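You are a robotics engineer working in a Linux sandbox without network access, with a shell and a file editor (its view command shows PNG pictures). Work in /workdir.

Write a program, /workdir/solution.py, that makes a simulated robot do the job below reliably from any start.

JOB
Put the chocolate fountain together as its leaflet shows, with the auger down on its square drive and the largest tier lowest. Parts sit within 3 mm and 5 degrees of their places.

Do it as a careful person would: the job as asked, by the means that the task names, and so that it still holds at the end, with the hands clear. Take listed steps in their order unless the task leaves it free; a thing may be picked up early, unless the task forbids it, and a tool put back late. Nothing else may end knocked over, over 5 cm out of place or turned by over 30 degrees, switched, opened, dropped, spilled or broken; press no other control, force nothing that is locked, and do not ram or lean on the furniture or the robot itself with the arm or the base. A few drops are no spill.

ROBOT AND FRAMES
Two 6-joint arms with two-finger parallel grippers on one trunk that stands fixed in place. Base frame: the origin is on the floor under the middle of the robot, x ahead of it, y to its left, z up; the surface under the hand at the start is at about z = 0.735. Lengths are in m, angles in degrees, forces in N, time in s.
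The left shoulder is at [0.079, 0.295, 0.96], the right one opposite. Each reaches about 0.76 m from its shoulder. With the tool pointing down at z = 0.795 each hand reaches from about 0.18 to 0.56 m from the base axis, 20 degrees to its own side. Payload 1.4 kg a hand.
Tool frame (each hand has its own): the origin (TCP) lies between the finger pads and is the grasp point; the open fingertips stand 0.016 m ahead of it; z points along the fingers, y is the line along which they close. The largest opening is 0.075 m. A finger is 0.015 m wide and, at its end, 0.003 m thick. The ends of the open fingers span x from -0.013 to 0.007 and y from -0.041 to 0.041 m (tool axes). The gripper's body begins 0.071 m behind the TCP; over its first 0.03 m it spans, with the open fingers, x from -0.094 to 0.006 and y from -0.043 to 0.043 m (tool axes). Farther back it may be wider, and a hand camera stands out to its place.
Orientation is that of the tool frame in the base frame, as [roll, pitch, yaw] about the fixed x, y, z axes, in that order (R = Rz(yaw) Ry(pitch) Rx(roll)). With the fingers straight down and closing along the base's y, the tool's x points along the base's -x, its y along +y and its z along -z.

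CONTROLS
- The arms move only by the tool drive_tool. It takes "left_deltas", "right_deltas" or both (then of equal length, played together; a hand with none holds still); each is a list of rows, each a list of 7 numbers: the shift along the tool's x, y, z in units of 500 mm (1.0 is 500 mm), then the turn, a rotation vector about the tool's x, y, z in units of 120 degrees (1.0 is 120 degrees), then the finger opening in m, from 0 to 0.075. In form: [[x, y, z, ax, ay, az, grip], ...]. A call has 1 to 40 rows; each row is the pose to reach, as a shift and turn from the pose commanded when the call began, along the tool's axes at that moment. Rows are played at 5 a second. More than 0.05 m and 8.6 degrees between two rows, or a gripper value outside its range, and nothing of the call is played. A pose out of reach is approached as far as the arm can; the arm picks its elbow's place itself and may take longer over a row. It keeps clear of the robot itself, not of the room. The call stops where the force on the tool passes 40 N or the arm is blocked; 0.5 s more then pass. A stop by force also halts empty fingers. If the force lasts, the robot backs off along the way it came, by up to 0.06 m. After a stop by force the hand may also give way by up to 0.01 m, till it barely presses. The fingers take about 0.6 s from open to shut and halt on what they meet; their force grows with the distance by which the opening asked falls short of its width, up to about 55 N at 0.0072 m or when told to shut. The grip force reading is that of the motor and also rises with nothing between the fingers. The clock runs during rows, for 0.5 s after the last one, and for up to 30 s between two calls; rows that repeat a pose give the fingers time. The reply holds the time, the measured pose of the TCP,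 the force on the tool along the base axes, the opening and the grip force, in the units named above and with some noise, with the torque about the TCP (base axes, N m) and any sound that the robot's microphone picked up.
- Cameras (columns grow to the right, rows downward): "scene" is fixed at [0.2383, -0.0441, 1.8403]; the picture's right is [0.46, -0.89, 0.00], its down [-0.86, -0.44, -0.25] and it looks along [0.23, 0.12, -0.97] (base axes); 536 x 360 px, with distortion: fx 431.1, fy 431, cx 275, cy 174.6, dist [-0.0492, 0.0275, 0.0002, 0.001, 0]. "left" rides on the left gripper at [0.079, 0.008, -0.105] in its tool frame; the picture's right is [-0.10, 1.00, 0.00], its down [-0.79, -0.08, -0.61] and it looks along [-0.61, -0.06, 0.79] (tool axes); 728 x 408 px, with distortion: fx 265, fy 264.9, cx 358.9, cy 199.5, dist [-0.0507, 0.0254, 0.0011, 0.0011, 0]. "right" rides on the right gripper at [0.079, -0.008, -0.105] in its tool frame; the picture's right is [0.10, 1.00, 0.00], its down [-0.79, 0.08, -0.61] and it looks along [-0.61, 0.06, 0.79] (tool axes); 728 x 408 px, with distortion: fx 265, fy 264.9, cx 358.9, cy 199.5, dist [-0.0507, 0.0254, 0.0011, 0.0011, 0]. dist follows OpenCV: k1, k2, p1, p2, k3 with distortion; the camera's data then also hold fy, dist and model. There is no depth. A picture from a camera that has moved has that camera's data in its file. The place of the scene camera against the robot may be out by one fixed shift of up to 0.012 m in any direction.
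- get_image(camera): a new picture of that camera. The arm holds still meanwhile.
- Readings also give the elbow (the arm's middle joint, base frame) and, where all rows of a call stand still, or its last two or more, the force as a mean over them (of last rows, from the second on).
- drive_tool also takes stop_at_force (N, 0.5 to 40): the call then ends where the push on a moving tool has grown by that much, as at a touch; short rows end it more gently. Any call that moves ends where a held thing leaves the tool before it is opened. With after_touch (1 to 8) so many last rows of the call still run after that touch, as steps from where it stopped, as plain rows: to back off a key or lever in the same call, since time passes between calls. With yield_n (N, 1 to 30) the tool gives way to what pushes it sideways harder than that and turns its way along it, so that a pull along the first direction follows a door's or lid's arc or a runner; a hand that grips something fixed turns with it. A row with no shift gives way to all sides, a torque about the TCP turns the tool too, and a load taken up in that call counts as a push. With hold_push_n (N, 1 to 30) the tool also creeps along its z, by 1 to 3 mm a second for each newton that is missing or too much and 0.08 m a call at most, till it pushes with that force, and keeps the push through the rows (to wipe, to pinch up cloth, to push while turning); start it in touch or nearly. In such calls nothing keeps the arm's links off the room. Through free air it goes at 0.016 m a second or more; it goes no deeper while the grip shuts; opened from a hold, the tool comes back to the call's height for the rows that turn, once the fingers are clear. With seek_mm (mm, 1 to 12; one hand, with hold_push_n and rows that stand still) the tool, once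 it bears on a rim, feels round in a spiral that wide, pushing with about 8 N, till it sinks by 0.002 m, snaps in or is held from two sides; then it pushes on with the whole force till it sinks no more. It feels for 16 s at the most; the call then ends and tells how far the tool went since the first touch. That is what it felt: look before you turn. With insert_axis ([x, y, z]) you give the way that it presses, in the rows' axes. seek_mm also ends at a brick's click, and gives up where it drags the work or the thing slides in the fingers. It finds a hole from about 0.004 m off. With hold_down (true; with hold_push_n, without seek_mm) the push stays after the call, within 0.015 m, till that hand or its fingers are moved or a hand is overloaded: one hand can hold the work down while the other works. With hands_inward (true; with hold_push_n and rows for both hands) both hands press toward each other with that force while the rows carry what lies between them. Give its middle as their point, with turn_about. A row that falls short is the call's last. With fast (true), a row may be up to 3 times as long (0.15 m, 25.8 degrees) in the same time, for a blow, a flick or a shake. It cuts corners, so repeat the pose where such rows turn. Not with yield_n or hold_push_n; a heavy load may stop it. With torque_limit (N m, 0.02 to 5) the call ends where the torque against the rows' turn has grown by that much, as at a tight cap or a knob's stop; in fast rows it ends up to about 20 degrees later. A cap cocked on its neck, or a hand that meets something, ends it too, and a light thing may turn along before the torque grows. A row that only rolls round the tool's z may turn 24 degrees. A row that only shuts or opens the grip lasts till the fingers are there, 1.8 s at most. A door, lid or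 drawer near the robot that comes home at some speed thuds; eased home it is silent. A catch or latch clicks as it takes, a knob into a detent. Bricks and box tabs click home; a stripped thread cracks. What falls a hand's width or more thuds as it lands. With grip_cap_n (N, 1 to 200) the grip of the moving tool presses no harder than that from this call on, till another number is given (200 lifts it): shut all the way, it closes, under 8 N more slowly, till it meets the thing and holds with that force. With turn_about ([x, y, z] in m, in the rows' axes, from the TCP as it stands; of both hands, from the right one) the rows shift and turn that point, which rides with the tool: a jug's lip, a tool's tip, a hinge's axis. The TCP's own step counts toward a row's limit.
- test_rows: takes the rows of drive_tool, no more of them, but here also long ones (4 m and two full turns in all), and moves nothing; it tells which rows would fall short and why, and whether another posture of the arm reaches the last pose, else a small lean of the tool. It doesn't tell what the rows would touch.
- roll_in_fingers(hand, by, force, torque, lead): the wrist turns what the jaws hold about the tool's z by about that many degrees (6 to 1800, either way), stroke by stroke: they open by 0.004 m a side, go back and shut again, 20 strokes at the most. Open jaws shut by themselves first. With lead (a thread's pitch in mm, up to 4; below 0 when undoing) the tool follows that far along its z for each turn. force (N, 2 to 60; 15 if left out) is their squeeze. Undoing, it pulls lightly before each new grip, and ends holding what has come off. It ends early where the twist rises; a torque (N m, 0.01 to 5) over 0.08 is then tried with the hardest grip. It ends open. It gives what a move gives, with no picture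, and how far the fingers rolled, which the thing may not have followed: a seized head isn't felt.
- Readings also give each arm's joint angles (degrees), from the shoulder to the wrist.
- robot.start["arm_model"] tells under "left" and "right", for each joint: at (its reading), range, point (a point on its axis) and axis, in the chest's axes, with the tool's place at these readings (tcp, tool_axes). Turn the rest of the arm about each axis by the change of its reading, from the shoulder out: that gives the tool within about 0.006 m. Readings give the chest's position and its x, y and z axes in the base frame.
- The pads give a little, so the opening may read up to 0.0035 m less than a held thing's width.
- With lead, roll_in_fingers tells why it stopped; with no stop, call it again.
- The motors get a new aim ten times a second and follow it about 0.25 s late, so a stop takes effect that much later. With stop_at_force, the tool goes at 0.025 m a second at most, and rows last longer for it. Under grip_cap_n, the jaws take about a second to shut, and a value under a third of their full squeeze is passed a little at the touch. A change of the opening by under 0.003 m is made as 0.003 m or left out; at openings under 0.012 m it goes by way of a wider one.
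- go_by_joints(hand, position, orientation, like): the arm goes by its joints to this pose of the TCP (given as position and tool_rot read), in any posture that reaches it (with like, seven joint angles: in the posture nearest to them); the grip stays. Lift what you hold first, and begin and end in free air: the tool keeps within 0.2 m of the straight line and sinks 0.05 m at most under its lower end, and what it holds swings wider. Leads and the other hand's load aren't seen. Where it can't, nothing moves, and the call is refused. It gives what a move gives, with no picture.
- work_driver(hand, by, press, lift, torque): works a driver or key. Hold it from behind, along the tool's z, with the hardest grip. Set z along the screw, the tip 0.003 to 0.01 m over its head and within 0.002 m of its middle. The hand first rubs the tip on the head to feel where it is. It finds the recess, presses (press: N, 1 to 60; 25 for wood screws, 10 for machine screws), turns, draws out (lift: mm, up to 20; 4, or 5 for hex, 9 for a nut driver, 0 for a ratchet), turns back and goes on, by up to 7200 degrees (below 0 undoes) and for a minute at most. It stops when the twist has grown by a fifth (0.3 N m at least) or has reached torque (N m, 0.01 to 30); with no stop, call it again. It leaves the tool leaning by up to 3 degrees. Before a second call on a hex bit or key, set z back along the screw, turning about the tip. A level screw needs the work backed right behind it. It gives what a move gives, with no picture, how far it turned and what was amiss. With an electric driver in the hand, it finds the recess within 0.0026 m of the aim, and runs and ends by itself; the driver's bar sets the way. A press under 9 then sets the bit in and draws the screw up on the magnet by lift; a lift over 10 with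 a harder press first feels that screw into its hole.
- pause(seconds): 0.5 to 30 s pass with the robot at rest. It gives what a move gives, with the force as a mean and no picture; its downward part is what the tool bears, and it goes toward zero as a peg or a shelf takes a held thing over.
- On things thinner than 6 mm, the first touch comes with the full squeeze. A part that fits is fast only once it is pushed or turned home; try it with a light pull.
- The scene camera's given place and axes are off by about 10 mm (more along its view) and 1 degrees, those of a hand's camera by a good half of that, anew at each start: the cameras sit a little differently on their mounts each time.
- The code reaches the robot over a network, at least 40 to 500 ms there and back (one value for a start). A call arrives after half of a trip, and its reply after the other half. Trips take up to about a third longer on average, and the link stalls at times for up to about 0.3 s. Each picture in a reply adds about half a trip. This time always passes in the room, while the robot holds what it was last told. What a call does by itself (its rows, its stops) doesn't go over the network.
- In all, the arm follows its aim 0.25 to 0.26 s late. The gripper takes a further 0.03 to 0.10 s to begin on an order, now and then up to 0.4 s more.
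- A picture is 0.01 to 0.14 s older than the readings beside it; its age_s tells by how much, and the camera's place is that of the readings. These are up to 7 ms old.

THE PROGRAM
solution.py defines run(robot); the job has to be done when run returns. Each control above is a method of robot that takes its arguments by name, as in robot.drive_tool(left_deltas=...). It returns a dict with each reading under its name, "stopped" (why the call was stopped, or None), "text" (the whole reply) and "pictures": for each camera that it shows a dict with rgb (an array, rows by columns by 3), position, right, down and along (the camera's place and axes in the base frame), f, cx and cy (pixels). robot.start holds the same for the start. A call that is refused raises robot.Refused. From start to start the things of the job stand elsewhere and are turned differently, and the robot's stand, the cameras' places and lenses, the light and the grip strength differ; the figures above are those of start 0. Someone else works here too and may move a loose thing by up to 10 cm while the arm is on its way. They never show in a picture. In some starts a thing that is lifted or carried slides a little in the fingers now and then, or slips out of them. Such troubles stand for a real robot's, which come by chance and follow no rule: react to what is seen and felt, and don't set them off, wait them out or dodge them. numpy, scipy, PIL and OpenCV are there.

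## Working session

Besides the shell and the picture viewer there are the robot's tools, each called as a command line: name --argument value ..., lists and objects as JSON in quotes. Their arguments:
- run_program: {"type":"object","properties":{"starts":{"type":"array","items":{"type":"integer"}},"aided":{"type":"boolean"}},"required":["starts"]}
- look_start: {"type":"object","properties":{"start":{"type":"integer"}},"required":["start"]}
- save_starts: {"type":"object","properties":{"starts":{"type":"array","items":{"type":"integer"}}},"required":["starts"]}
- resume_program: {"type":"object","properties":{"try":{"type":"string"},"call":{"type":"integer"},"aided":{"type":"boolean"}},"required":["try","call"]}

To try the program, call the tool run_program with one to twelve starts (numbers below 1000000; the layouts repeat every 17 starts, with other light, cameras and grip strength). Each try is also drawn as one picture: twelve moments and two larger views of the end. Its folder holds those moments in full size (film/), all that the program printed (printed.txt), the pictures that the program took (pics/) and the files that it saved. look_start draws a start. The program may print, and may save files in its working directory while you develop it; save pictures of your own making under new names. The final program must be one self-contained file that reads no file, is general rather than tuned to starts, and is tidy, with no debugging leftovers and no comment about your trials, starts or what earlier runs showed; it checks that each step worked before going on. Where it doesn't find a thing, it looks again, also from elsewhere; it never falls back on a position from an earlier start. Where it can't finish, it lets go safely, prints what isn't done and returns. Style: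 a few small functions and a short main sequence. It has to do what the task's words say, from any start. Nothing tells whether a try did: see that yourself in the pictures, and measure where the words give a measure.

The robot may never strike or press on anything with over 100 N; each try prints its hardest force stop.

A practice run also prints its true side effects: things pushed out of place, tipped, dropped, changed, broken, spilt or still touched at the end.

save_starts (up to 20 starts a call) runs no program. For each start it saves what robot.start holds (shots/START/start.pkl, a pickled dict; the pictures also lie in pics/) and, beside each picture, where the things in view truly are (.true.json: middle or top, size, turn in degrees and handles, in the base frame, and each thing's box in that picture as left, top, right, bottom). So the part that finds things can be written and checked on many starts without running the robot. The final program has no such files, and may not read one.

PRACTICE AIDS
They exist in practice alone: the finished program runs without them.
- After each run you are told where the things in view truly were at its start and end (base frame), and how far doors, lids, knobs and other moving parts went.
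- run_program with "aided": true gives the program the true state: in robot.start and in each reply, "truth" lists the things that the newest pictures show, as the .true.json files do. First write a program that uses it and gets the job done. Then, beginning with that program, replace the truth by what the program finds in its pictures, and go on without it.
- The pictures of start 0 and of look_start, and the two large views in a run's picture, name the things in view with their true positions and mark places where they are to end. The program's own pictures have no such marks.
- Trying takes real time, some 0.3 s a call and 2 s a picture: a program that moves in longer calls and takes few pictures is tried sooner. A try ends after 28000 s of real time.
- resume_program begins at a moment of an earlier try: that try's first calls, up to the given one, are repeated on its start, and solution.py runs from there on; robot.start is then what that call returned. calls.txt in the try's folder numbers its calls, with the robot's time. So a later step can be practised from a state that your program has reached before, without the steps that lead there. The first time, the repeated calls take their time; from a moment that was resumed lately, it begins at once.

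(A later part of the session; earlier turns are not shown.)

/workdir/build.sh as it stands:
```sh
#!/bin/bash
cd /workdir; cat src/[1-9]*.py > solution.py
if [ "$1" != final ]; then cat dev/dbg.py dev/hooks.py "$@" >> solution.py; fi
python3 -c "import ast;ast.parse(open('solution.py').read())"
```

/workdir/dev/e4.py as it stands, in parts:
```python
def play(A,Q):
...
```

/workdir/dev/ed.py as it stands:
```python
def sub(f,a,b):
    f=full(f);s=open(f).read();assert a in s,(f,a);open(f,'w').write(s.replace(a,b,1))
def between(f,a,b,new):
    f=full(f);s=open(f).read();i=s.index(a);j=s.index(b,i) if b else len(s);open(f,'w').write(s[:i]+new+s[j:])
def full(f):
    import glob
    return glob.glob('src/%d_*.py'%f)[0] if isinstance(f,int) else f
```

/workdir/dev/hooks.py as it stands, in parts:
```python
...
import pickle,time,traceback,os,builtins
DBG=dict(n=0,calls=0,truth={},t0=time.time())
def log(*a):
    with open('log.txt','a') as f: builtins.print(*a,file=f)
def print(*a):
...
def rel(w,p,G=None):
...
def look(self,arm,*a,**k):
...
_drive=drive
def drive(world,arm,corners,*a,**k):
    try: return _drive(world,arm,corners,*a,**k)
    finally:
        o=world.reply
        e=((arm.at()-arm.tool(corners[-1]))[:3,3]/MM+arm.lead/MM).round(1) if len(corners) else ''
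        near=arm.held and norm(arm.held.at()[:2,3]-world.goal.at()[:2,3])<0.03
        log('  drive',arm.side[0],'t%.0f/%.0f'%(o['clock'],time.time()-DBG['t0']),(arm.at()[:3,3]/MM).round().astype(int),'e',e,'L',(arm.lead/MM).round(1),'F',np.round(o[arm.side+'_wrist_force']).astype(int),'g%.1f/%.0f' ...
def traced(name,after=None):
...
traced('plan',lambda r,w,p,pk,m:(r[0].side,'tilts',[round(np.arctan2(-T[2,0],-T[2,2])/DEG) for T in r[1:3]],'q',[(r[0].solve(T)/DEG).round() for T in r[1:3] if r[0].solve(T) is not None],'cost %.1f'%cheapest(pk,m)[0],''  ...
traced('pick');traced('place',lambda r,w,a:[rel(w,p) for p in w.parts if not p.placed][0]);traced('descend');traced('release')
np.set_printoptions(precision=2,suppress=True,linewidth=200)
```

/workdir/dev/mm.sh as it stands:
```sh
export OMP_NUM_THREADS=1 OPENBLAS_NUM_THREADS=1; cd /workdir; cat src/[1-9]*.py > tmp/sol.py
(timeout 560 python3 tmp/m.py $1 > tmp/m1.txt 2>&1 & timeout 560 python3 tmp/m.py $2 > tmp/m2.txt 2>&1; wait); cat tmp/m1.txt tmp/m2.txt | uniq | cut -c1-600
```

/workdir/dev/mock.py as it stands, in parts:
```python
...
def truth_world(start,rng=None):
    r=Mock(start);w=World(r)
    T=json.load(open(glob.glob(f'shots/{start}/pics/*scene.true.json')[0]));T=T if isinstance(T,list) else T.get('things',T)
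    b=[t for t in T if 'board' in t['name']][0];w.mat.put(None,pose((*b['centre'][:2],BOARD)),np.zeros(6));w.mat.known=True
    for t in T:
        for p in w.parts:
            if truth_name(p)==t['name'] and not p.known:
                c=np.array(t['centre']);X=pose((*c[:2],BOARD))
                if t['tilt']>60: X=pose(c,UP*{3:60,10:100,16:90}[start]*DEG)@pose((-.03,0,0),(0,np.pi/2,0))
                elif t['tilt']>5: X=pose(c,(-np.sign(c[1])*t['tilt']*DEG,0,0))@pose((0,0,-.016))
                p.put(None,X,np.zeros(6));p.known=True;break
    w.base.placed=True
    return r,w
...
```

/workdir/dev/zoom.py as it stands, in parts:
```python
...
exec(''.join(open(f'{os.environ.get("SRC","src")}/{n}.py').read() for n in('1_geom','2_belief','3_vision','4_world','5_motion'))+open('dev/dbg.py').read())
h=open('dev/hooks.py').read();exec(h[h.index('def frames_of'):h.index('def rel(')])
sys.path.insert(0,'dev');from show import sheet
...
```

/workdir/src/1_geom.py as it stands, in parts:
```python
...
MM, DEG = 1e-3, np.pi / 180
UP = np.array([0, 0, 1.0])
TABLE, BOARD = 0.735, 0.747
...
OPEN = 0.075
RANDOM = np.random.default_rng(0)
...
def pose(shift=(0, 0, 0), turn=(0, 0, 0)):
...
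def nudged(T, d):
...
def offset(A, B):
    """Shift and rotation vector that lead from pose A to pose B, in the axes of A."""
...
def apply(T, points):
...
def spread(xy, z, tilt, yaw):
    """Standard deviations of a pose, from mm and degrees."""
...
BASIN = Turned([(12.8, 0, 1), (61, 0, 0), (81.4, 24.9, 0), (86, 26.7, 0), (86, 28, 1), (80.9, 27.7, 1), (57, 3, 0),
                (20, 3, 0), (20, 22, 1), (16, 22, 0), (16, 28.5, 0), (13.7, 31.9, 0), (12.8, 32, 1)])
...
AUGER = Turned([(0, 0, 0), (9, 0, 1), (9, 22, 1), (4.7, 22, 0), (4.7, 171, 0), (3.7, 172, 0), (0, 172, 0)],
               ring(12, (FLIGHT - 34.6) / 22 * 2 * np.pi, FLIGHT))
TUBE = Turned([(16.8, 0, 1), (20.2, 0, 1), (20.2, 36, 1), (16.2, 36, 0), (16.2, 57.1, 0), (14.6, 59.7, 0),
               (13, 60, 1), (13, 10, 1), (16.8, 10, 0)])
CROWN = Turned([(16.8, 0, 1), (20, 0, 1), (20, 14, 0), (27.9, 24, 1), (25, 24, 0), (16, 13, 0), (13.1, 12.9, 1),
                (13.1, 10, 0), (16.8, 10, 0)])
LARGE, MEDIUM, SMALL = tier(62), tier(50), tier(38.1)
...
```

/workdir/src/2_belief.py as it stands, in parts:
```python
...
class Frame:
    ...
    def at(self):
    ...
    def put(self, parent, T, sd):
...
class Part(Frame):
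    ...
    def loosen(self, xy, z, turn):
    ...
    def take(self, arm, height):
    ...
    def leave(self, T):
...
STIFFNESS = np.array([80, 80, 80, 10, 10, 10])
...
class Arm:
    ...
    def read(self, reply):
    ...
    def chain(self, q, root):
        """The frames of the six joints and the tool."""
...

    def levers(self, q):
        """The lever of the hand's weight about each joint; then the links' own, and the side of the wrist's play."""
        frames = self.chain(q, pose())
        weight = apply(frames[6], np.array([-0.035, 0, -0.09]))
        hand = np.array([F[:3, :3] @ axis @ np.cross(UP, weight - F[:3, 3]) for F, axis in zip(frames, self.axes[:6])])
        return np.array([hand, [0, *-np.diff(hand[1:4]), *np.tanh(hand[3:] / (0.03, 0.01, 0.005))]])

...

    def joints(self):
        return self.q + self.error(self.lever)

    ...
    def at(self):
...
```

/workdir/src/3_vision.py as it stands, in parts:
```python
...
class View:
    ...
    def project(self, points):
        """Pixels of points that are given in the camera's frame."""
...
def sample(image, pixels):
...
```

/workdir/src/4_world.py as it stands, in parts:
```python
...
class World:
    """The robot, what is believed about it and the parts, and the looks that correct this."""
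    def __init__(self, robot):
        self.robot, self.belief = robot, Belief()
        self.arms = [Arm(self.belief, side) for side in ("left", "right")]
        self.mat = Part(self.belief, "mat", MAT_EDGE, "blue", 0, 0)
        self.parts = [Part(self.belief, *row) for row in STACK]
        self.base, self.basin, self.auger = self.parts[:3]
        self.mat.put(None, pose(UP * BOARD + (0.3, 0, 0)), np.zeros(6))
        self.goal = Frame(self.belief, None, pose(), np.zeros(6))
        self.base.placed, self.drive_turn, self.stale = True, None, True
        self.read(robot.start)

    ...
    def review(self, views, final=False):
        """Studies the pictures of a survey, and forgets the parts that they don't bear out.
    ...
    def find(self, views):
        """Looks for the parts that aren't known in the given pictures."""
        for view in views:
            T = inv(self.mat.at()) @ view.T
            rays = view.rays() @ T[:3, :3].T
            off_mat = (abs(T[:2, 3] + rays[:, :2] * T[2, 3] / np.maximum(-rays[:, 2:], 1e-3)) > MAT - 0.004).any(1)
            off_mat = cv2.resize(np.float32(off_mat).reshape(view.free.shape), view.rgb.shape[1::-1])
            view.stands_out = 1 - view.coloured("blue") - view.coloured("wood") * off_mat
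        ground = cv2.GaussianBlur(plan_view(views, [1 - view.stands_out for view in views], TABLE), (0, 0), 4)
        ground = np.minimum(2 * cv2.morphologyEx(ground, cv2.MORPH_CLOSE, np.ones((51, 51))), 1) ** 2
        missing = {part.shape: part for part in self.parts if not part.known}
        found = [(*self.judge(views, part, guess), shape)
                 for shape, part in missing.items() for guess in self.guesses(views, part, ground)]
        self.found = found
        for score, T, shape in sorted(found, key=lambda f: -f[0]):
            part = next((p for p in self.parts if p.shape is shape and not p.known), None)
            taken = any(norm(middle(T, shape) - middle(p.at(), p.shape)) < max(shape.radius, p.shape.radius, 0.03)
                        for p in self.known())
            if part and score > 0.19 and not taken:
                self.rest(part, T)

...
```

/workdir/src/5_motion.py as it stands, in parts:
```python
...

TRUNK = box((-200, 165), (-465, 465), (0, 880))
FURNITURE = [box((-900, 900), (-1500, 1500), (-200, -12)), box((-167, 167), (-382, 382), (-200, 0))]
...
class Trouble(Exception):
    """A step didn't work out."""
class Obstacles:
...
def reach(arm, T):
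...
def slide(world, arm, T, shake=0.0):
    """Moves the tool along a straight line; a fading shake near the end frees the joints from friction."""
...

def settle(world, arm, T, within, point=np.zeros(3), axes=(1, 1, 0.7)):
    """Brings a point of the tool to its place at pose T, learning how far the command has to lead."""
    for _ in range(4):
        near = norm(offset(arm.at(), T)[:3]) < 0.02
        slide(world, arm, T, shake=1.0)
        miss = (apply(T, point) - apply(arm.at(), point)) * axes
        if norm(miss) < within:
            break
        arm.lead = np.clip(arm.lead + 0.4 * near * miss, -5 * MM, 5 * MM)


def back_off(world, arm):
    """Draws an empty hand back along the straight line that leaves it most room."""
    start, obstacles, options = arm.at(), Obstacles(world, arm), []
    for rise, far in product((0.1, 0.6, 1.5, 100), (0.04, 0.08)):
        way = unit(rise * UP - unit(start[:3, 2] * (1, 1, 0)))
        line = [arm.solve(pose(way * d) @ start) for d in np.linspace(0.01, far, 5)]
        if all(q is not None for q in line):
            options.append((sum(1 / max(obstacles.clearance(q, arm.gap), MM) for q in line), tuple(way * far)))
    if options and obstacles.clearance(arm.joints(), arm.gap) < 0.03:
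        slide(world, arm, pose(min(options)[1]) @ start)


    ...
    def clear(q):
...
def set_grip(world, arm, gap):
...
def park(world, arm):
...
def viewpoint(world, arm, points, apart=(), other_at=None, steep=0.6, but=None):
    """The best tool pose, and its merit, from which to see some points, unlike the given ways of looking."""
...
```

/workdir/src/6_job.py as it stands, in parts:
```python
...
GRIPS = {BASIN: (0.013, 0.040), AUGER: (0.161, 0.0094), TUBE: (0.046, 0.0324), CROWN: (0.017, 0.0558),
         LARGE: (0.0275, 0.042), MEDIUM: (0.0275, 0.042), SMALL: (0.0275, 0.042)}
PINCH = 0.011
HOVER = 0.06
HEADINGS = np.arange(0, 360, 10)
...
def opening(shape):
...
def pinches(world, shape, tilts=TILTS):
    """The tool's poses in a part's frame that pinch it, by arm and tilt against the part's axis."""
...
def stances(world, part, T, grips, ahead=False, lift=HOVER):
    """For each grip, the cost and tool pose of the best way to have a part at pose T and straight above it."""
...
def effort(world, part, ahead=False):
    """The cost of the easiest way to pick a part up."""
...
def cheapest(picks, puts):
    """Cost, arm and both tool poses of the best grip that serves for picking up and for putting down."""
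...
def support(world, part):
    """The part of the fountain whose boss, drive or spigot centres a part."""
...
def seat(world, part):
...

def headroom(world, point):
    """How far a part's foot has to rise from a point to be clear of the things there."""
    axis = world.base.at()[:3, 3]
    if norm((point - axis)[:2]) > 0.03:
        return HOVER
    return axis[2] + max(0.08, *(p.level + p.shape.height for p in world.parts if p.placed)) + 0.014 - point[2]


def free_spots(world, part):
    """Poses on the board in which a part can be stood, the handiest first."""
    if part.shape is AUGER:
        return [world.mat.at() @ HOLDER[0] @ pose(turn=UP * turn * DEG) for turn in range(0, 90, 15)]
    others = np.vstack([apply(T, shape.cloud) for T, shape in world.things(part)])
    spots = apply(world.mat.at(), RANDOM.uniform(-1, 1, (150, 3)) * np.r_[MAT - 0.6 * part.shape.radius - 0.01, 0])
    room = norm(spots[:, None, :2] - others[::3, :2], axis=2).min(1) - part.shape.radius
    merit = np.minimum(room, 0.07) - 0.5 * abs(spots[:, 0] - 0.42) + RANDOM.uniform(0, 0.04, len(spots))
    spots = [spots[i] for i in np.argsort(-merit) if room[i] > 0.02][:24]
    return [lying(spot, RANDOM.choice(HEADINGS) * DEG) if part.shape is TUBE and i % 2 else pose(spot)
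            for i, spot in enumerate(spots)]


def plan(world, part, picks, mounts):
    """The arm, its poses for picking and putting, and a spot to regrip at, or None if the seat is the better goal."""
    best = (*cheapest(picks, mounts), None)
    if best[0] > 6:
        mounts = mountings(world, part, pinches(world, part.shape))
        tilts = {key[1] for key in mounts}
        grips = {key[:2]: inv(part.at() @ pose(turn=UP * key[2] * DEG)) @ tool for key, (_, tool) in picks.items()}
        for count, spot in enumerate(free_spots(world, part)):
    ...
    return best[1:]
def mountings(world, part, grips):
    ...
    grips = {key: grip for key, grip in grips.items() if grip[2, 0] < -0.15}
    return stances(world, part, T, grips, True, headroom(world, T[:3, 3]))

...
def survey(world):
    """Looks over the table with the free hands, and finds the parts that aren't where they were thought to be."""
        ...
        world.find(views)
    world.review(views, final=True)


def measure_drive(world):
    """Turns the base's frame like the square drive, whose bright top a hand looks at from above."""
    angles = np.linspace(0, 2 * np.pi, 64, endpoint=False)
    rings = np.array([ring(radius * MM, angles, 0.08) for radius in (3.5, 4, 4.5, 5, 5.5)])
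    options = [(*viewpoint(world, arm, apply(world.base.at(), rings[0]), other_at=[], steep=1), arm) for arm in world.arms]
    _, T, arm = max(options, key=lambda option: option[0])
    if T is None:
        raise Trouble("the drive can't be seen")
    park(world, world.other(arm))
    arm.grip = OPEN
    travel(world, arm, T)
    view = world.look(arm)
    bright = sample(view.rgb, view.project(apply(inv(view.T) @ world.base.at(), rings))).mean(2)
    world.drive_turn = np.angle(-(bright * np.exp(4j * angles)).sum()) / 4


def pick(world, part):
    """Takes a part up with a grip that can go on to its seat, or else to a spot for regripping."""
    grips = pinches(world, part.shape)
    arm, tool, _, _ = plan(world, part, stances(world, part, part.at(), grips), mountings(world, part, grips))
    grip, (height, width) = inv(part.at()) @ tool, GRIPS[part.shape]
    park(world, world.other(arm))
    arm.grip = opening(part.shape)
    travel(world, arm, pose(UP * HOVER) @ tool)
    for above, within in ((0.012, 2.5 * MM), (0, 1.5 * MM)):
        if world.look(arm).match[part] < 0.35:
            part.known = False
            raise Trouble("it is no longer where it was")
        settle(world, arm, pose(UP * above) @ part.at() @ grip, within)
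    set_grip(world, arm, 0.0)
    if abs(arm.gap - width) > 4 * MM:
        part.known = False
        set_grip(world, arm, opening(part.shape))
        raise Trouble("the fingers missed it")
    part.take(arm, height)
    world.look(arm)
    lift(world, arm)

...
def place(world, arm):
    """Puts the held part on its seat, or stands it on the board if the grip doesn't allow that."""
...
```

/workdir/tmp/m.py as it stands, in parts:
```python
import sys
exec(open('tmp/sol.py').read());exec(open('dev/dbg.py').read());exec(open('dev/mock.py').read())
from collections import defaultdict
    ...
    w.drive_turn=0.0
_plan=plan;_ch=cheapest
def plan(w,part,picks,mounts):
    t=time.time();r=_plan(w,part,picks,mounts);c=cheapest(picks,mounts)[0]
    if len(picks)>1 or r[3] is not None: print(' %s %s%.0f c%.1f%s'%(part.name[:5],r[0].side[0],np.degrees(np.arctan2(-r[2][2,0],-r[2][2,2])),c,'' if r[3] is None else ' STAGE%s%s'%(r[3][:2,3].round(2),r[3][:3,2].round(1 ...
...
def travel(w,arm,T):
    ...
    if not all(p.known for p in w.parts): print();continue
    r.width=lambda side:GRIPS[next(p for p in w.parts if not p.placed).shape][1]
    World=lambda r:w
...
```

View /workdir/tmp/a.png

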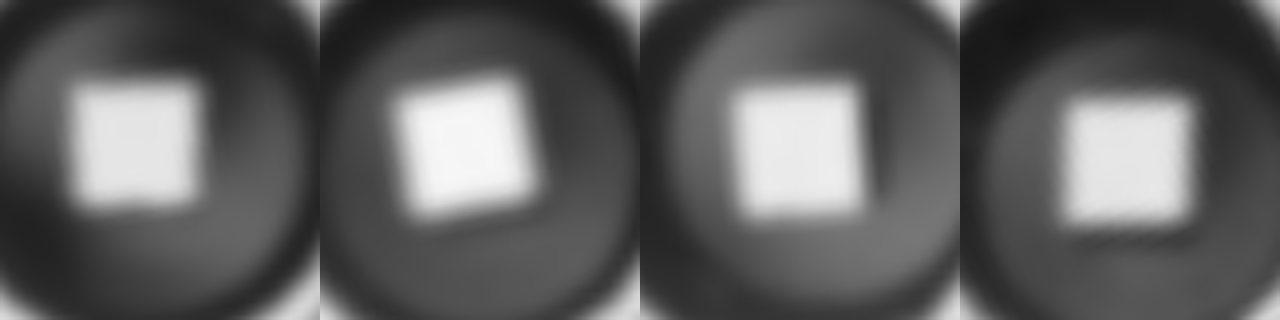

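```bash
cd /workdir && export OMP_NUM_THREADS=1 OPENBLAS_NUM_THREADS=1 && cat > tmp/e.py <<'E'
exec(open('dev/ed.py').read())
sub(2,'''    def levers(self, q):
        """The lever of the hand's weight about each joint; then the links' own, and the side of the wrist's play."""
        frames = self.chain(q, pose())
        weight = apply(frames[6], np.array([-0.035, 0, -0.09]))
''','''    def levers(self, q, point=(-0.035, 0, -0.09)):
        """The lever of the hand's weight about each joint; then the links' own, and the side of the wrist's play."""
        frames = self.chain(q, pose())
        weight = apply(frames[6], np.array(point))
''')
sub(2,'''    def joints(self):''','''    def pressing(self, q, depth):
        """The pose, lower by a depth, toward which the soft arm presses straight down if it is held up at q."""
        lever = self.levers(q, (0, 0, 0))[0]
        return self.tool(q + depth * lever / STIFFNESS / (lever ** 2 / STIFFNESS).sum())

    def joints(self):''')
sub(4,'''        self.base.placed, self.drive_turn, self.stale = True, None, True
''','''        self.base.placed, self.drive_turn, self.due, self.stale = True, None, None, True
''')
sub(4,'''        self.found = found
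''','')
sub(5,'(-465, 465), (0, 880))','(-465, 465), (780, 880))')
sub(6,'''PINCH = 0.011
''','''# How far above its seat a part meets the boss, drive or spigot that centres it.
GATES = {BASIN: 0.012, AUGER: 0.018, TUBE: 0.01, CROWN: 0.01, LARGE: 0.024, MEDIUM: 0.024, SMALL: 0.024}
# The height of a tube's foot in the fountain at which its bore meets the auger's flight.
FLIGHT_GATE = 0.202
PINCH = 0.011
''')
between(6,'def headroom','def free_spots','''def on_axis(world, T, within):
    return norm((T - world.base.at())[:2, 3]) < within


def headroom(world, T):
    """How far a part has to rise from pose T to be clear of the things there."""
    if not on_axis(world, T, 0.03):
        return np.clip(BOARD + 0.14 - T[2, 3], 0, HOVER)
    top = max(0.08, *(p.level + p.shape.height for p in world.parts if p.placed))
    return max(world.base.at()[2, 3] + top + 0.014 - T[2, 3], 0)


''')
sub(6,'''    best = (*cheapest(picks, mounts), None)
''','''    best = (*cheapest(picks, mounts if part is world.due else {}), None)
''')
sub(6,'headroom(world, T[:3, 3]))','headroom(world, T))')
between(6,'''    world.review(views, final=True)''',None,'''    world.review(views, final=True)
    world.stale = False


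def measure_drive(world):
    """Finds how the square drive is turned from the edges of its top, at which a free hand looks from above."""
    x, y = np.mgrid[-10:10.1:0.25, -10:10.1:0.25] * MM
    top = np.dstack([x, y, np.full_like(x, 0.08)])
    points = apply(world.base.at(), top[40, 24:57])
    options = [(*viewpoint(world, arm, points, other_at=[], steep=1), arm) for arm in world.arms if not arm.held]
    _, T, arm = max(options, key=lambda option: option[0])
    if T is None:
        raise Trouble("the drive can't be looked at")
    park(world, world.other(arm))
    arm.grip = OPEN
    travel(world, arm, T)
    view = world.look(arm)
    patch = sample(view.rgb, view.project(apply(inv(view.T) @ world.base.at(), top))).mean(2)
    slopes = (np.dstack(np.gradient(patch)) @ (1, 1j))[np.hypot(x, y) < 9 * MM]
    squareness = np.average(np.exp(4j * np.angle(slopes)), weights=abs(slopes) ** 2 + 1e-9)
    if abs(squareness) < 0.25 or not view.match[world.basin] > 0.4:
        world.stale = True
        raise Trouble("the drive's square isn't to be seen")
    world.drive_turn = np.angle(squareness) / 4


def pick(world, part):
    """Grips a part so that it can go on to its seat, or else to a spot for regripping."""
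    grips = pinches(world, part.shape)
    arm, tool, _, _ = plan(world, part, stances(world, part, part.at(), grips), mountings(world, part, grips))
    grip, (height, width) = inv(part.at()) @ tool, GRIPS[part.shape]
    park(world, world.other(arm))
    arm.grip = opening(part.shape)
    travel(world, arm, pose(UP * HOVER) @ tool)
    for above, within in ((0.012, 2.5 * MM), (0, 1.5 * MM)):
        if world.look(arm).match[part] < 0.35:
            part.known = False
            raise Trouble("it is no longer where it was")
        if seated(world, part):
            return
        settle(world, arm, pose(UP * above) @ part.at() @ grip, within)
    set_grip(world, arm, 0.0)
    if abs(arm.gap - width) > 4 * MM:
        part.known = False
        set_grip(world, arm, opening(part.shape))
        raise Trouble("the fingers missed it")
    part.take(arm, height)
    world.look(arm)
    if on_axis(world, part.at(), 0.008) and part.at()[2, 2] > np.cos(15 * DEG):
        set_down(world, arm, holding(arm, arm.at(), seat(world, part)))


def holding(arm, tool, T):
    """The pose, near that of tool, at which the held part has the foot and the axis of T."""
    grip = inv(arm.at()) @ arm.held.at()
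    there = tool @ grip
    there = pose(turn=np.cross(there[:3, 2], T[:3, 2])) @ there
    there[:3, 3] = T[:3, 3]
    if arm.held.shape is AUGER:
        there = there @ pose(turn=UP * ((offset(there, T)[5] + np.pi / 4) % (np.pi / 2) - np.pi / 4))
    return there @ inv(grip)


def watchers(world, arm, tool):
    """Brings the free hand to where its camera sees the goal from another side. Gives the arms that see it."""
    other, goal = world.other(arm), world.goal.at()
    sweep = [reach(arm, pose(UP * height) @ tool) for height in np.linspace(0, headroom(world, goal), 3)]
    merit, T = viewpoint(world, other, apply(goal, arm.held.shape.cloud), [tool[:3, 2]], sweep, 0.45, arm.held)
    if merit < -2:
        return [arm]
    other.grip = OPEN
    travel(world, other, T)
    return [arm, other]


def watch(world, part, eyes):
    """Looks at a held part and what it is to go on. Gives its height over the goal."""
    fountain = [p for p in world.parts if p.placed]
    for p in fountain[1:]:
        p.loosen(0.15, 0.05, 0.2)
    views = [world.look(eye) for eye in eyes]
    shares = [view.match[p] for view in views for p in fountain if view.match[p] >= 0]
    if world.goal.parent and max(shares, default=1) < 0.4:
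        world.stale = True
        raise Trouble("the fountain is no longer where it was")
    return (part.at() - world.goal.at())[2, 3]


def track(world, part, height):
    """The pose of a part at a height over the goal. A tube swerves round the top end of the auger's flight."""
    swerve = np.interp(part.level + height - FLIGHT_GATE, (-0.01, -0.002), (0, 2 * MM)) * (part.shape is TUBE)
    return pose(UP * height + swerve * world.auger.at()[:3, 1]) @ world.goal.at()


def descend(world, arm, tool, start, floor, search):
    """Lowers the held part in steps from one height over the goal to another, or till it catches."""
    part, level, stray = arm.held, start, search * RANDOM.normal(size=6) * spread(1, 0, 0, 5)
    foot = (inv(arm.at()) @ part.at())[:3, 3]
    settle(world, arm, holding(arm, tool, nudged(track(world, part, level), stray)), 1.1 * MM, foot, (1, 1, 0))
    while True:
        miss = (part.at() - nudged(track(world, part, level), stray))[:3, 3]
        if level + miss[2] < floor + 1.2 * MM or miss[2] > (7 + 5 * search) * MM:
            return
        arm.lead = np.clip(arm.lead - 0.4 * miss, -5 * MM, 5 * MM) * (1, 1, 0)
        step = np.interp(norm(miss[:2]) / MM, (1, 2), (5, 2)) * MM + np.clip(start - level - 0.01, 0, 0.013)
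        step = min(step, max(level - floor, 3 * MM))
        level, depth = level - step, (miss[2] + step) * (miss[2] > 3 * MM)
        T = holding(arm, tool, nudged(track(world, part, level + depth), stray))
        slide(world, arm, arm.pressing(reach(arm, T), depth), shake=0.8)


def lower(world, arm, tool, eyes):
    """Lowers the held part onto the goal, halting for a look above each narrow place.

    Where it catches, it is lifted a little and aimed anew. Once it is well on what centres it, it may sink by itself.
    """
    part, gate = arm.held, GATES[arm.held.shape]
    halts = [gate + 8 * MM] + [FLIGHT_GATE - part.level + 6 * MM] * (part.shape is TUBE)
    height, caught, misses = watch(world, part, eyes), False, 0
    while misses < 8:
        floor = max((halt for halt in halts if halt < height - 0.01), default=0)
        descend(world, arm, tool, height + 5 * MM * caught, floor, np.clip(0.25 * (misses - 1), 0, 1))
        height = watch(world, part, eyes)
        if height < gate + (4 if misses > 3 and part is not world.auger else -5) * MM:
            return
        caught = height > floor + 4 * MM
        if caught:
            misses, arm.lead = misses + 1, np.zeros(3)
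    raise Trouble("it doesn't go down")


def set_down(world, arm, tool, spot=None):
    """Lowers the held part onto its seat, or onto a spot on the board, and lets go of it."""
    part = arm.held
    world.goal.put(*((support(world, part), seat(world, part)) if spot is None else (None, spot)), np.zeros(6))
    eyes = watchers(world, arm, tool) if spot is None else [arm]
    lower(world, arm, tool, eyes)
    part.leave(holding(arm, tool, world.goal.at()) @ inv(arm.at()) @ part.at())
    set_grip(world, arm, opening(part.shape))
    world.look(arm)
    back_off(world, arm)
    part.known = any([world.look(eye).match[part] > 0.4 for eye in eyes])


def carry(world, arm):
    """Puts the held part on its seat; or on the board, if its turn hasn't come or the grip doesn't serve."""
    part, grip = arm.held, inv(arm.held.at()) @ arm.at()
    _, _, tool, spot = plan(world, part, {(arm, 0, 0): (0, arm.at())}, mountings(world, part, {(arm, 0): grip}))
    park(world, world.other(arm))
    travel(world, arm, pose(UP * headroom(world, tool @ inv(grip))) @ tool)
    set_down(world, arm, tool, spot)


def retreat(world, arm):
    """Takes a hand, with what it holds, into free air."""
    if arm.held:
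        slide(world, arm, pose(UP * headroom(world, arm.held.at())) @ arm.at(), shake=0.8)
        world.look(arm)
    else:
        back_off(world, arm)


def seated(world, part):
    """Whether a part is seen on its seat; if so, it counts as a piece of the fountain from now on."""
    T = inv(seat(world, part)) @ part.at()
    if part.known and not part.parent and norm(T[:3, 3] / (6, 6, 2.3)) < MM and T[2, 2] > np.cos(3.5 * DEG):
        T = seat(world, part) @ pose(turn=UP * np.arctan2(T[1, 0], T[0, 0]))
        part.put(world.base, T, spread(0.5, 0.3, 0.3, 3 * (part.shape is AUGER)))
        part.placed = True
    return part.placed


def has_room(world, part):
    """Whether a part stands where the growing fountain leaves room to grip it."""
    if not (part.known and world.base.known) or part.parent:
        return False
    return not on_axis(world, part.at(), 0.2) or effort(world, part, True) <= max(1.8, effort(world, part) + 0.8)


def advance(world, part):
    """Does the next thing that a part needs."""
    holder = next((arm for arm in world.arms if arm.held), None)
    for arm in world.arms:
        retreat(world, arm)
    if world.stale or not (part.known and world.base.known):
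        survey(world)
        if not (part.known and world.base.known):
            raise Trouble("it or the base isn't to be seen")
    elif holder:
        carry(world, holder)
    elif part is world.auger and world.drive_turn is None:
        measure_drive(world)
    else:
        pick(world, part)


def withdraw(world):
    """Stands a part that is still held on the board, and takes both hands clear."""
    world.due = None
    for arm in world.arms:
        retreat(world, arm)
        if arm.held:
            carry(world, arm)
    for arm in world.arms:
        park(world, arm)


def succeeds(step, world, *parts):
    try:
        step(world, *parts)
    except (Trouble, world.robot.Refused) as trouble:
        print(*(part.name + ":" for part in parts), trouble)
        return False
    return True


def persist(world, part, done, patience):
    """Works on a part till done says so or the patience is spent. Gives whether it came about."""
    while not done(world, part):
        if patience <= 0:
            return False
        patience -= 1 if succeeds(advance, world, part) else 3
    return True


def run(robot):
    world = World(robot)
    for part in world.parts[3:]:
        persist(world, part, has_room, 5)
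    for world.due in world.parts[1:]:
        if not persist(world, world.due, seated, 30):
            break
    if not any(succeeds(withdraw, world) for _ in range(3)):
        print("Not done: taking the hands clear")
    missing = [part.name for part in world.parts if not part.placed]
    print("Not done: " + ", ".join(missing) if missing else "The fountain is complete.")
''')
sub('dev/hooks.py',"traced('pick');traced('place',lambda r,w,a:[rel(w,p) for p in w.parts if not p.placed][0]);traced('descend');traced('release')","traced('pick');traced('carry');traced('set_down',lambda r,w,*a:[rel(w,p) for p in w.parts if not p.placed][0]);traced('descend');traced('withdraw')")
sub('dev/hooks.py',"""def drive(world,arm,corners,*a,**k):
""","""def drive(world,arm,corners,*a,**k):
    if DBG['calls']>CAP: raise SystemError('cap')
""")
sub('dev/hooks.py',"DBG=dict","CAP=620\nDBG=dict")
sub('dev/mock.py',"w.base.placed=True","w.base.placed=True;w.stale=False")
sub('tmp/m.py',"r.width=lambda side:GRIPS[next(p for p in w.parts if not p.placed).shape][1]","r.width=lambda side:GRIPS[CUR[0].shape][1]")
sub('tmp/m.py',"    t=time.time();r=_plan","    CUR[0]=part;t=time.time();r=_plan")
sub('tmp/m.py',"_plan=plan;","CUR=[0];_plan=plan;")
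E
python3 tmp/e.py && bash dev/mm.sh "0 1 2 3 4 5 6 7" "9 10 11 12 13 14 15 16 8"
```

```text
0 [] basin l35 c2.7; auger l35 c1.4; lower l60 c1.9; large r60 c2.3; middl l48 c1.1; mediu l45 c1.4; upper l45 c1.3; small r53 c1.9; crown l50 c1.9;The fountain is complete.
 | 35s calls 282 rows 2402
1 [] basin l35 c2.8; auger l30 c1.3; lower r60 c2.7; large r60 c2.5; middl l40 c1.5; mediu r40 c1.6; upper l45 c1.2; small r40 c1.5; crown r40 c1.7;The fountain is complete.
 | 45s calls 267 rows 2255
2 [] basin l30 c2.9; auger l30 c1.3; lower r60 c2.7; large r60 c2.8; middl l40 c4.6; mediu r40 c1.7; upper l40 c1.4; small r40 c1.8; crown r40 c1.9;The fountain is complete.
 | 45s calls 255 rows 2193
3 [] crown r30 c2.0 STAGE[ 0.43 -0.12][0. 0. 1.]; crown r30 c0.9 STAGE[ 0.42 -0.12][0. 0. 1.]; basin l30 c2.8; auger l30 c1.3; lower l60 c2.2; large r60 c2.7; middl l70 c2.9; mediu r40 c1.7; upper l40 c1.4; small r30 c1.9; crown r40 c1.8;The fountain is complete.
 | 60s calls 275 rows 2340
4 [] basin l30 c2.9; auger l30 c1.3; lower r60 c3.0; large r60 c2.9; middl l45 c1.4; mediu r40 c1.7; upper r60 c3.7; small r35 c1.8; crown r40 c1.8;The fountain is complete.
 | 45s calls 255 rows 2214
5 [] basin l35 c2.9; auger r30 c1.3; lower l60 c2.4; large r60 c2.1; middl r40 c1.4; mediu r40 c1.6; upper r45 c1.5; small r35 c1.5; crown r35 c1.9;The fountain is complete.
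 | 44s calls 273 rows 2388
6 [] basin l35 c2.7; auger l35 c1.5; lower l63 c2.1; large r60 c2.5; middl l40 c1.4; mediu r40 c1.5; upper l40 c1.4; small r40 c1.5; crown r45 c1.6;The fountain is complete.
 | 43s calls 258 rows 2169
7 [] lower l35 c2.7 STAGE[0.35 0.17][0. 0. 1.]; lower l35 cinf STAGE[0.31 0.15][0. 0. 1.]; basin l30 c2.9; auger l30 c1.3; lower l60 c2.5; large r60 c2.8; middl l40 c1.6; mediu r40 c1.7; upper l35 c1.6; small r35 c1.8; crown r40 c1.8;The fountain is complete.
 | 56s calls 273 rows 2350
9 [] basin l35 c2.9; auger r30 c1.4; lower r60 c2.8; large r60 c3.1; middl r45 c2.5; mediu r35 c1.7; upper l45 c1.7; small r35 c1.6; crown r35 c1.8;The fountain is complete.
 | 44s calls 268 rows 2361
10 [] basin l35 c2.8; auger l35 c1.5; lower l65 c2.9; large r60 c2.4; middl r48 c1.4; mediu r40 c1.5; upper l48 c1.3; small r45 c1.3; crown r40 c1.9;The fountain is complete.
 | 51s calls 276 rows 2333
11 [] basin l35 c2.3; auger l30 c1.3; lower l60 c2.6; large r60 c2.9; middl l40 c1.5; mediu r45 c1.4; upper l40 c1.5; small l45 c1.7; crown r40 c1.8;The fountain is complete.
 | 48s calls 257 rows 2191
12 [] basin l35 c2.8; auger l30 c1.2; lower l60 c2.6; large r60 c2.5; middl l40 c1.5; mediu r40 c1.6; upper r45 c1.3; small r40 c1.7; crown r45 c2.0;The fountain is complete.
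 | 44s calls 259 rows 2221
13 [] basin l35 c2.8; auger l30 c1.3; lower l60 c2.4; large r60 c2.5; middl l45 c1.3; mediu r40 c1.7; upper l40 c1.5; small r45 c1.7; crown r40 c1.9;The fountain is complete.
 | 48s calls 267 rows 2282
14 [] middl r30 c1.5 STAGE[ 0.39 -0.22][0. 0. 1.]; middl r30 c1.0 STAGE[ 0.36 -0.21][0. 0. 1.]; basin l30 c2.8; auger l30 c1.3; lower l60 c2.7; large r60 c2.7; middl r40 c1.5; mediu r40 c2.2; upper r30 c3.1; small r35 c1.8; crown r40 c1.8;The fountain is complete.
 | 59s calls 276 rows 2378
15 [] basin l35 c2.7; auger l35 c1.5; lower l63 c2.0; large r60 c2.5; middl r45 c1.4; mediu r40 c1.6; upper l45 c1.6; small r40 c1.5; crown r45 c1.6;The fountain is complete.
 | 49s calls 276 rows 2325
16 [] basin l55 c3.1;basin: it doesn't go down
basin: it doesn't go down
 basin l55 c1.6 STAGE[0.41 0.17][0. 0. 1.];Not done: basin, auger, lower tube, large tier, middle tube, medium tier, upper tube, small tier, crown
 | 24s calls 404 rows 3308
8 [] basin l35 c2.7; auger l40 c1.6; lower l63 c2.1; large r60 c2.3; middl l50 c1.2; mediu l50 c1.5; upper l48 c1.5; small r50 c1.6; crown r50 c1.7;The fountain is complete.
 | 36s calls 287 rows 2425
```

```bash
cd /workdir && export OMP_NUM_THREADS=1 OPENBLAS_NUM_THREADS=1 && cat > tmp/e.py <<'E'
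exec(open('dev/ed.py').read())
sub(6,'''1.1 * MM, foot, (1, 1, 0))
''','''1.1 * MM, foot, (1, 1, 0))
    arm.lead[2] -= max((part.at() - track(world, part, level))[2, 3] - 2 * MM, 0)
''')
sub(6,'''        arm.lead = np.clip(arm.lead - 0.4 * miss, -5 * MM, 5 * MM) * (1, 1, 0)
''','''        arm.lead[:2] = np.clip(arm.lead - 0.4 * miss, -5 * MM, 5 * MM)[:2]
''')
E
python3 tmp/e.py && bash dev/mm.sh "16" "10" && ./build.sh
```

```text
16 [] basin l55 c3.1;basin: it doesn't go down
basin: it doesn't go down
 basin l55 c1.6 STAGE[0.35 0.15][0. 0. 1.];Not done: basin, auger, lower tube, large tier, middle tube, medium tier, upper tube, small tier, crown
 | 24s calls 392 rows 3218
10 [] basin l35 c2.8; auger l35 c1.5; lower l65 c2.9; large r60 c2.4; middl r48 c1.4; mediu r40 c1.5; upper l48 c1.3; small r45 c1.3; crown r40 c1.9;The fountain is complete.
 | 38s calls 258 rows 2184
```

```bash
cd /workdir && export OMP_NUM_THREADS=1 OPENBLAS_NUM_THREADS=1 && sed 's/^        if level + miss\[2\] < floor/        print(round(level*1e3),(miss*1e3).round(1),(arm.lead*1e3).round(1))\n&/' tmp/sol.py > tmp/sol2.py && sed 's#tmp/sol.py#tmp/sol2.py#' tmp/m.py > tmp/m5.py && python3 tmp/m5.py 16 | head -20;  python3 tmp/m5.py 0 | head -20
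```

```text
16 [] basin l55 c3.1;57 [ 1.  -1.  12.4] [ -4.1   4.1 -10.4]
74 [ 1.  -1.  12.5] [ -3.9   4.  -10.5]
91 [ 0.9 -1.  12.6] [ -3.8   3.8 -10.6]
109 [ 0.9 -0.9 12.7] [ -3.6   3.6 -10.7]
127 [ 0.9 -0.9 12.8] [ -3.4   3.5 -10.8]
145 [ 0.8 -0.8 12.8] [ -3.3   3.3 -10.8]
162 [ 0.8 -0.8 12.8] [ -2.8   2.8 -10.8]
180 [ 0.7 -0.7 12.8] [ -2.6   2.6 -10.8]
basin: it doesn't go down
57 [ 1.  -1.  12.4] [ -4.1   4.1 -10.4]
74 [ 1.  -1.  12.5] [ -3.9   4.  -10.5]
91 [ 0.9 -1.  12.6] [ -3.8   3.8 -10.6]
109 [ 0.9 -0.9 12.7] [ -3.6   3.6 -10.7]
127 [ 0.9 -0.9 12.7] [ -3.4   3.5 -10.7]
145 [ 0.8 -0.8 12.8] [ -3.3   3.3 -10.8]
162 [ 0.8 -0.8 12.8] [ -2.8   2.8 -10.8]
180 [ 0.7 -0.7 12.8] [ -2.6   2.6 -10.8]
basin: it doesn't go down
57 [ 1.  -1.  12.4] [ -4.1   4.1 -10.4]
74 [ 1.  -1.  12.5] [ -3.9   4.  -10.5]
0 [] basin l35 c2.7;52 [ 1.  -0.5  7.7] [-4.2  2.1 -5.7]
64 [ 1.  -0.5  7.7] [-4.1  2.1 -5.7]
77 [ 1.  -0.5  7.8] [-3.5  1.8 -5.8]
72 [-7.3  4.2  1.6] [-3.9  2.  -5.8]
70 [ 3.7 -2.1  2. ] [-1.   0.3 -5.8]
68 [ 2.2 -1.2  2. ] [-2.4  1.1 -5.8]
66 [ 1.4 -0.8  2. ] [-3.3  1.6 -5.8]
62 [ 0.9 -0.5  1.9] [-3.9  1.9 -5.8]
53 [ 0.6 -0.3  1.9] [-4.2  2.1 -5.8]
35 [ 0.6 -0.3  1.8] [-4.5  2.3 -5.8]
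20 [ 0.5 -0.2  1.8] [-4.7  2.4 -5.8]
17 [ 0.3 -0.1  1.8] [-4.9  2.5 -5.8]
19 [ 0.3 -0.1  1.8] [-4.9  2.5 -5.8]
14 [ 0.3 -0.1  1.7] [-5.   2.5 -5.8]
9 [ 0.4 -0.1  1.7] [-5.   2.6 -5.8]
4 [ 0.4 -0.1  1.7] [-5.   2.6 -5.8]
0 [ 0.5 -0.1  1.7] [-5.   2.6 -5.8]
-3 [ 0.5 -0.   1.7] [-5.   2.6 -5.8]
 auger l35 c1.4;36 [ 0.8 -0.4  1.6] [-0.6  0.3  0. ]
31 [ 0.5 -0.2  1.6] [-0.9  0.4  0. ]Exception ignored on flushing sys.stdout:
BrokenPipeError: [Errno 32] Broken pipe
Traceback (most recent call last):
  File "/workdir/tmp/m5.py", line 30, in <module>
    try: run(r)
         ~~~^^^
  File "<string>", line 1300, in run
  File "<string>", line 1291, in persist
  File "<string>", line 1279, in succeeds
  File "<string>", line 1263, in advance
  File "<string>", line 1097, in pick
  File "/workdir/tmp/m5.py", line 11, in plan
    if len(picks)>1 or r[3] is not None: print(' %s %s%.0f c%.1f%s'%(part.name[:5],r[0].side[0],np.degrees(np.arctan2(-r[2][2,0],-r[2][2,2])),c,'' if r[3] is None else ' STAGE%s%s'%(r[3][:2,3].round(2),r[3][:3,2].round(1))),end=';',flush=True)
                                         ~~~~~^^^^^^^^^^^^^^^^^^^^^^^^^^^^^^^^^^^^^^^^^^^^^^^^^^^^^^^^^^^^^^^^^^^^^^^^^^^^^^^^^^^^^^^^^^^^^^^^^^^^^^^^^^^^^^^^^^^^^^^^^^^^^^^^^^^^^^^^^^^^^^^^^^^^^^^^^^^^^^^^^^^^^^^^^^^^^^^^^^^^^^^^^^^^^^^^^^^^^
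BrokenPipeError: [Errno 32] Broken pipe
Exception ignored on flushing sys.stdout:
BrokenPipeError: [Errno 32] Broken pipe
```

```bash
cd /workdir && export OMP_NUM_THREADS=1 OPENBLAS_NUM_THREADS=1 && cat > tmp/e.py <<'E'
exec(open('dev/ed.py').read())
between(5,'def settle','def back_off','''def settle(world, arm, T, within, point=np.zeros(3)):
    """Brings a point of the tool within some mm, by axis, of its place at T. Learns how far the command must lead."""
    for _ in range(4):
        near = norm(offset(arm.at(), T)[:3]) < 0.02
        slide(world, arm, T, shake=1.0)
        miss = apply(T, point) - apply(arm.at(), point)
        if norm(miss / within) < MM:
            break
        arm.lead = np.clip(arm.lead + 0.4 * near * miss, -8 * MM, 8 * MM)


''')
sub(6,'((0.012, 2.5 * MM), (0, 1.5 * MM))','((0.012, (2.5, 2.5, 3.5)), (0, (1.5, 1.5, 2)))')
between(6,'def descend','def lower','''def descend(world, arm, tool, start, floor, search):
    """Lowers the held part in steps from one height over the goal to another, or till it catches."""
    part, level, lead = arm.held, start, np.zeros(3)
    foot, stray = (inv(arm.at()) @ part.at())[:3, 3], search * RANDOM.normal(size=6) * spread(1, 0, 0, 5)
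    settle(world, arm, holding(arm, tool, nudged(track(world, part, level), stray)), (1.2, 1.2, 4), foot)
    while True:
        miss = (part.at() - nudged(track(world, part, level), stray))[:3, 3]
        if level + miss[2] < floor + 1.2 * MM or miss[2] > (7 + 5 * search) * MM:
            return
        lead = np.clip(lead - 0.4 * miss, -4 * MM, 4 * MM) * (1, 1, 0)
        step = np.interp(norm(miss[:2]) / MM, (1, 2), (5, 2)) * MM + np.clip(start - level - 0.01, 0, 0.013)
        step = min(step, max(level - floor, 3 * MM))
        level, depth = level - step, (miss[2] + step) * (miss[2] > 3 * MM)
        T = pose(lead) @ holding(arm, tool, nudged(track(world, part, level + depth), stray))
        slide(world, arm, arm.pressing(reach(arm, T), depth), shake=0.8)


''')
sub(6,'''        if caught:
            misses, arm.lead = misses + 1, np.zeros(3)
''','''        misses += caught
''')
E
python3 tmp/e.py && bash dev/mm.sh "16" "10" && ./build.sh
```

```text
16 [] basin l55 c3.1; auger r35 c1.4; lower l70 c4.3; large r60 c3.7; middl r40 c1.4; mediu r40 c1.5; upper r45 c1.3; small r48 c1.3; crown r40 c1.7;The fountain is complete.
 | 30s calls 245 rows 2185
10 [] basin l35 c2.8; auger l35 c1.5; lower l65 c2.9; large r60 c2.4; middl r48 c1.4; mediu r40 c1.5; upper l48 c1.3; small r45 c1.3; crown r40 c1.9;The fountain is complete.
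 | 35s calls 237 rows 2018
```

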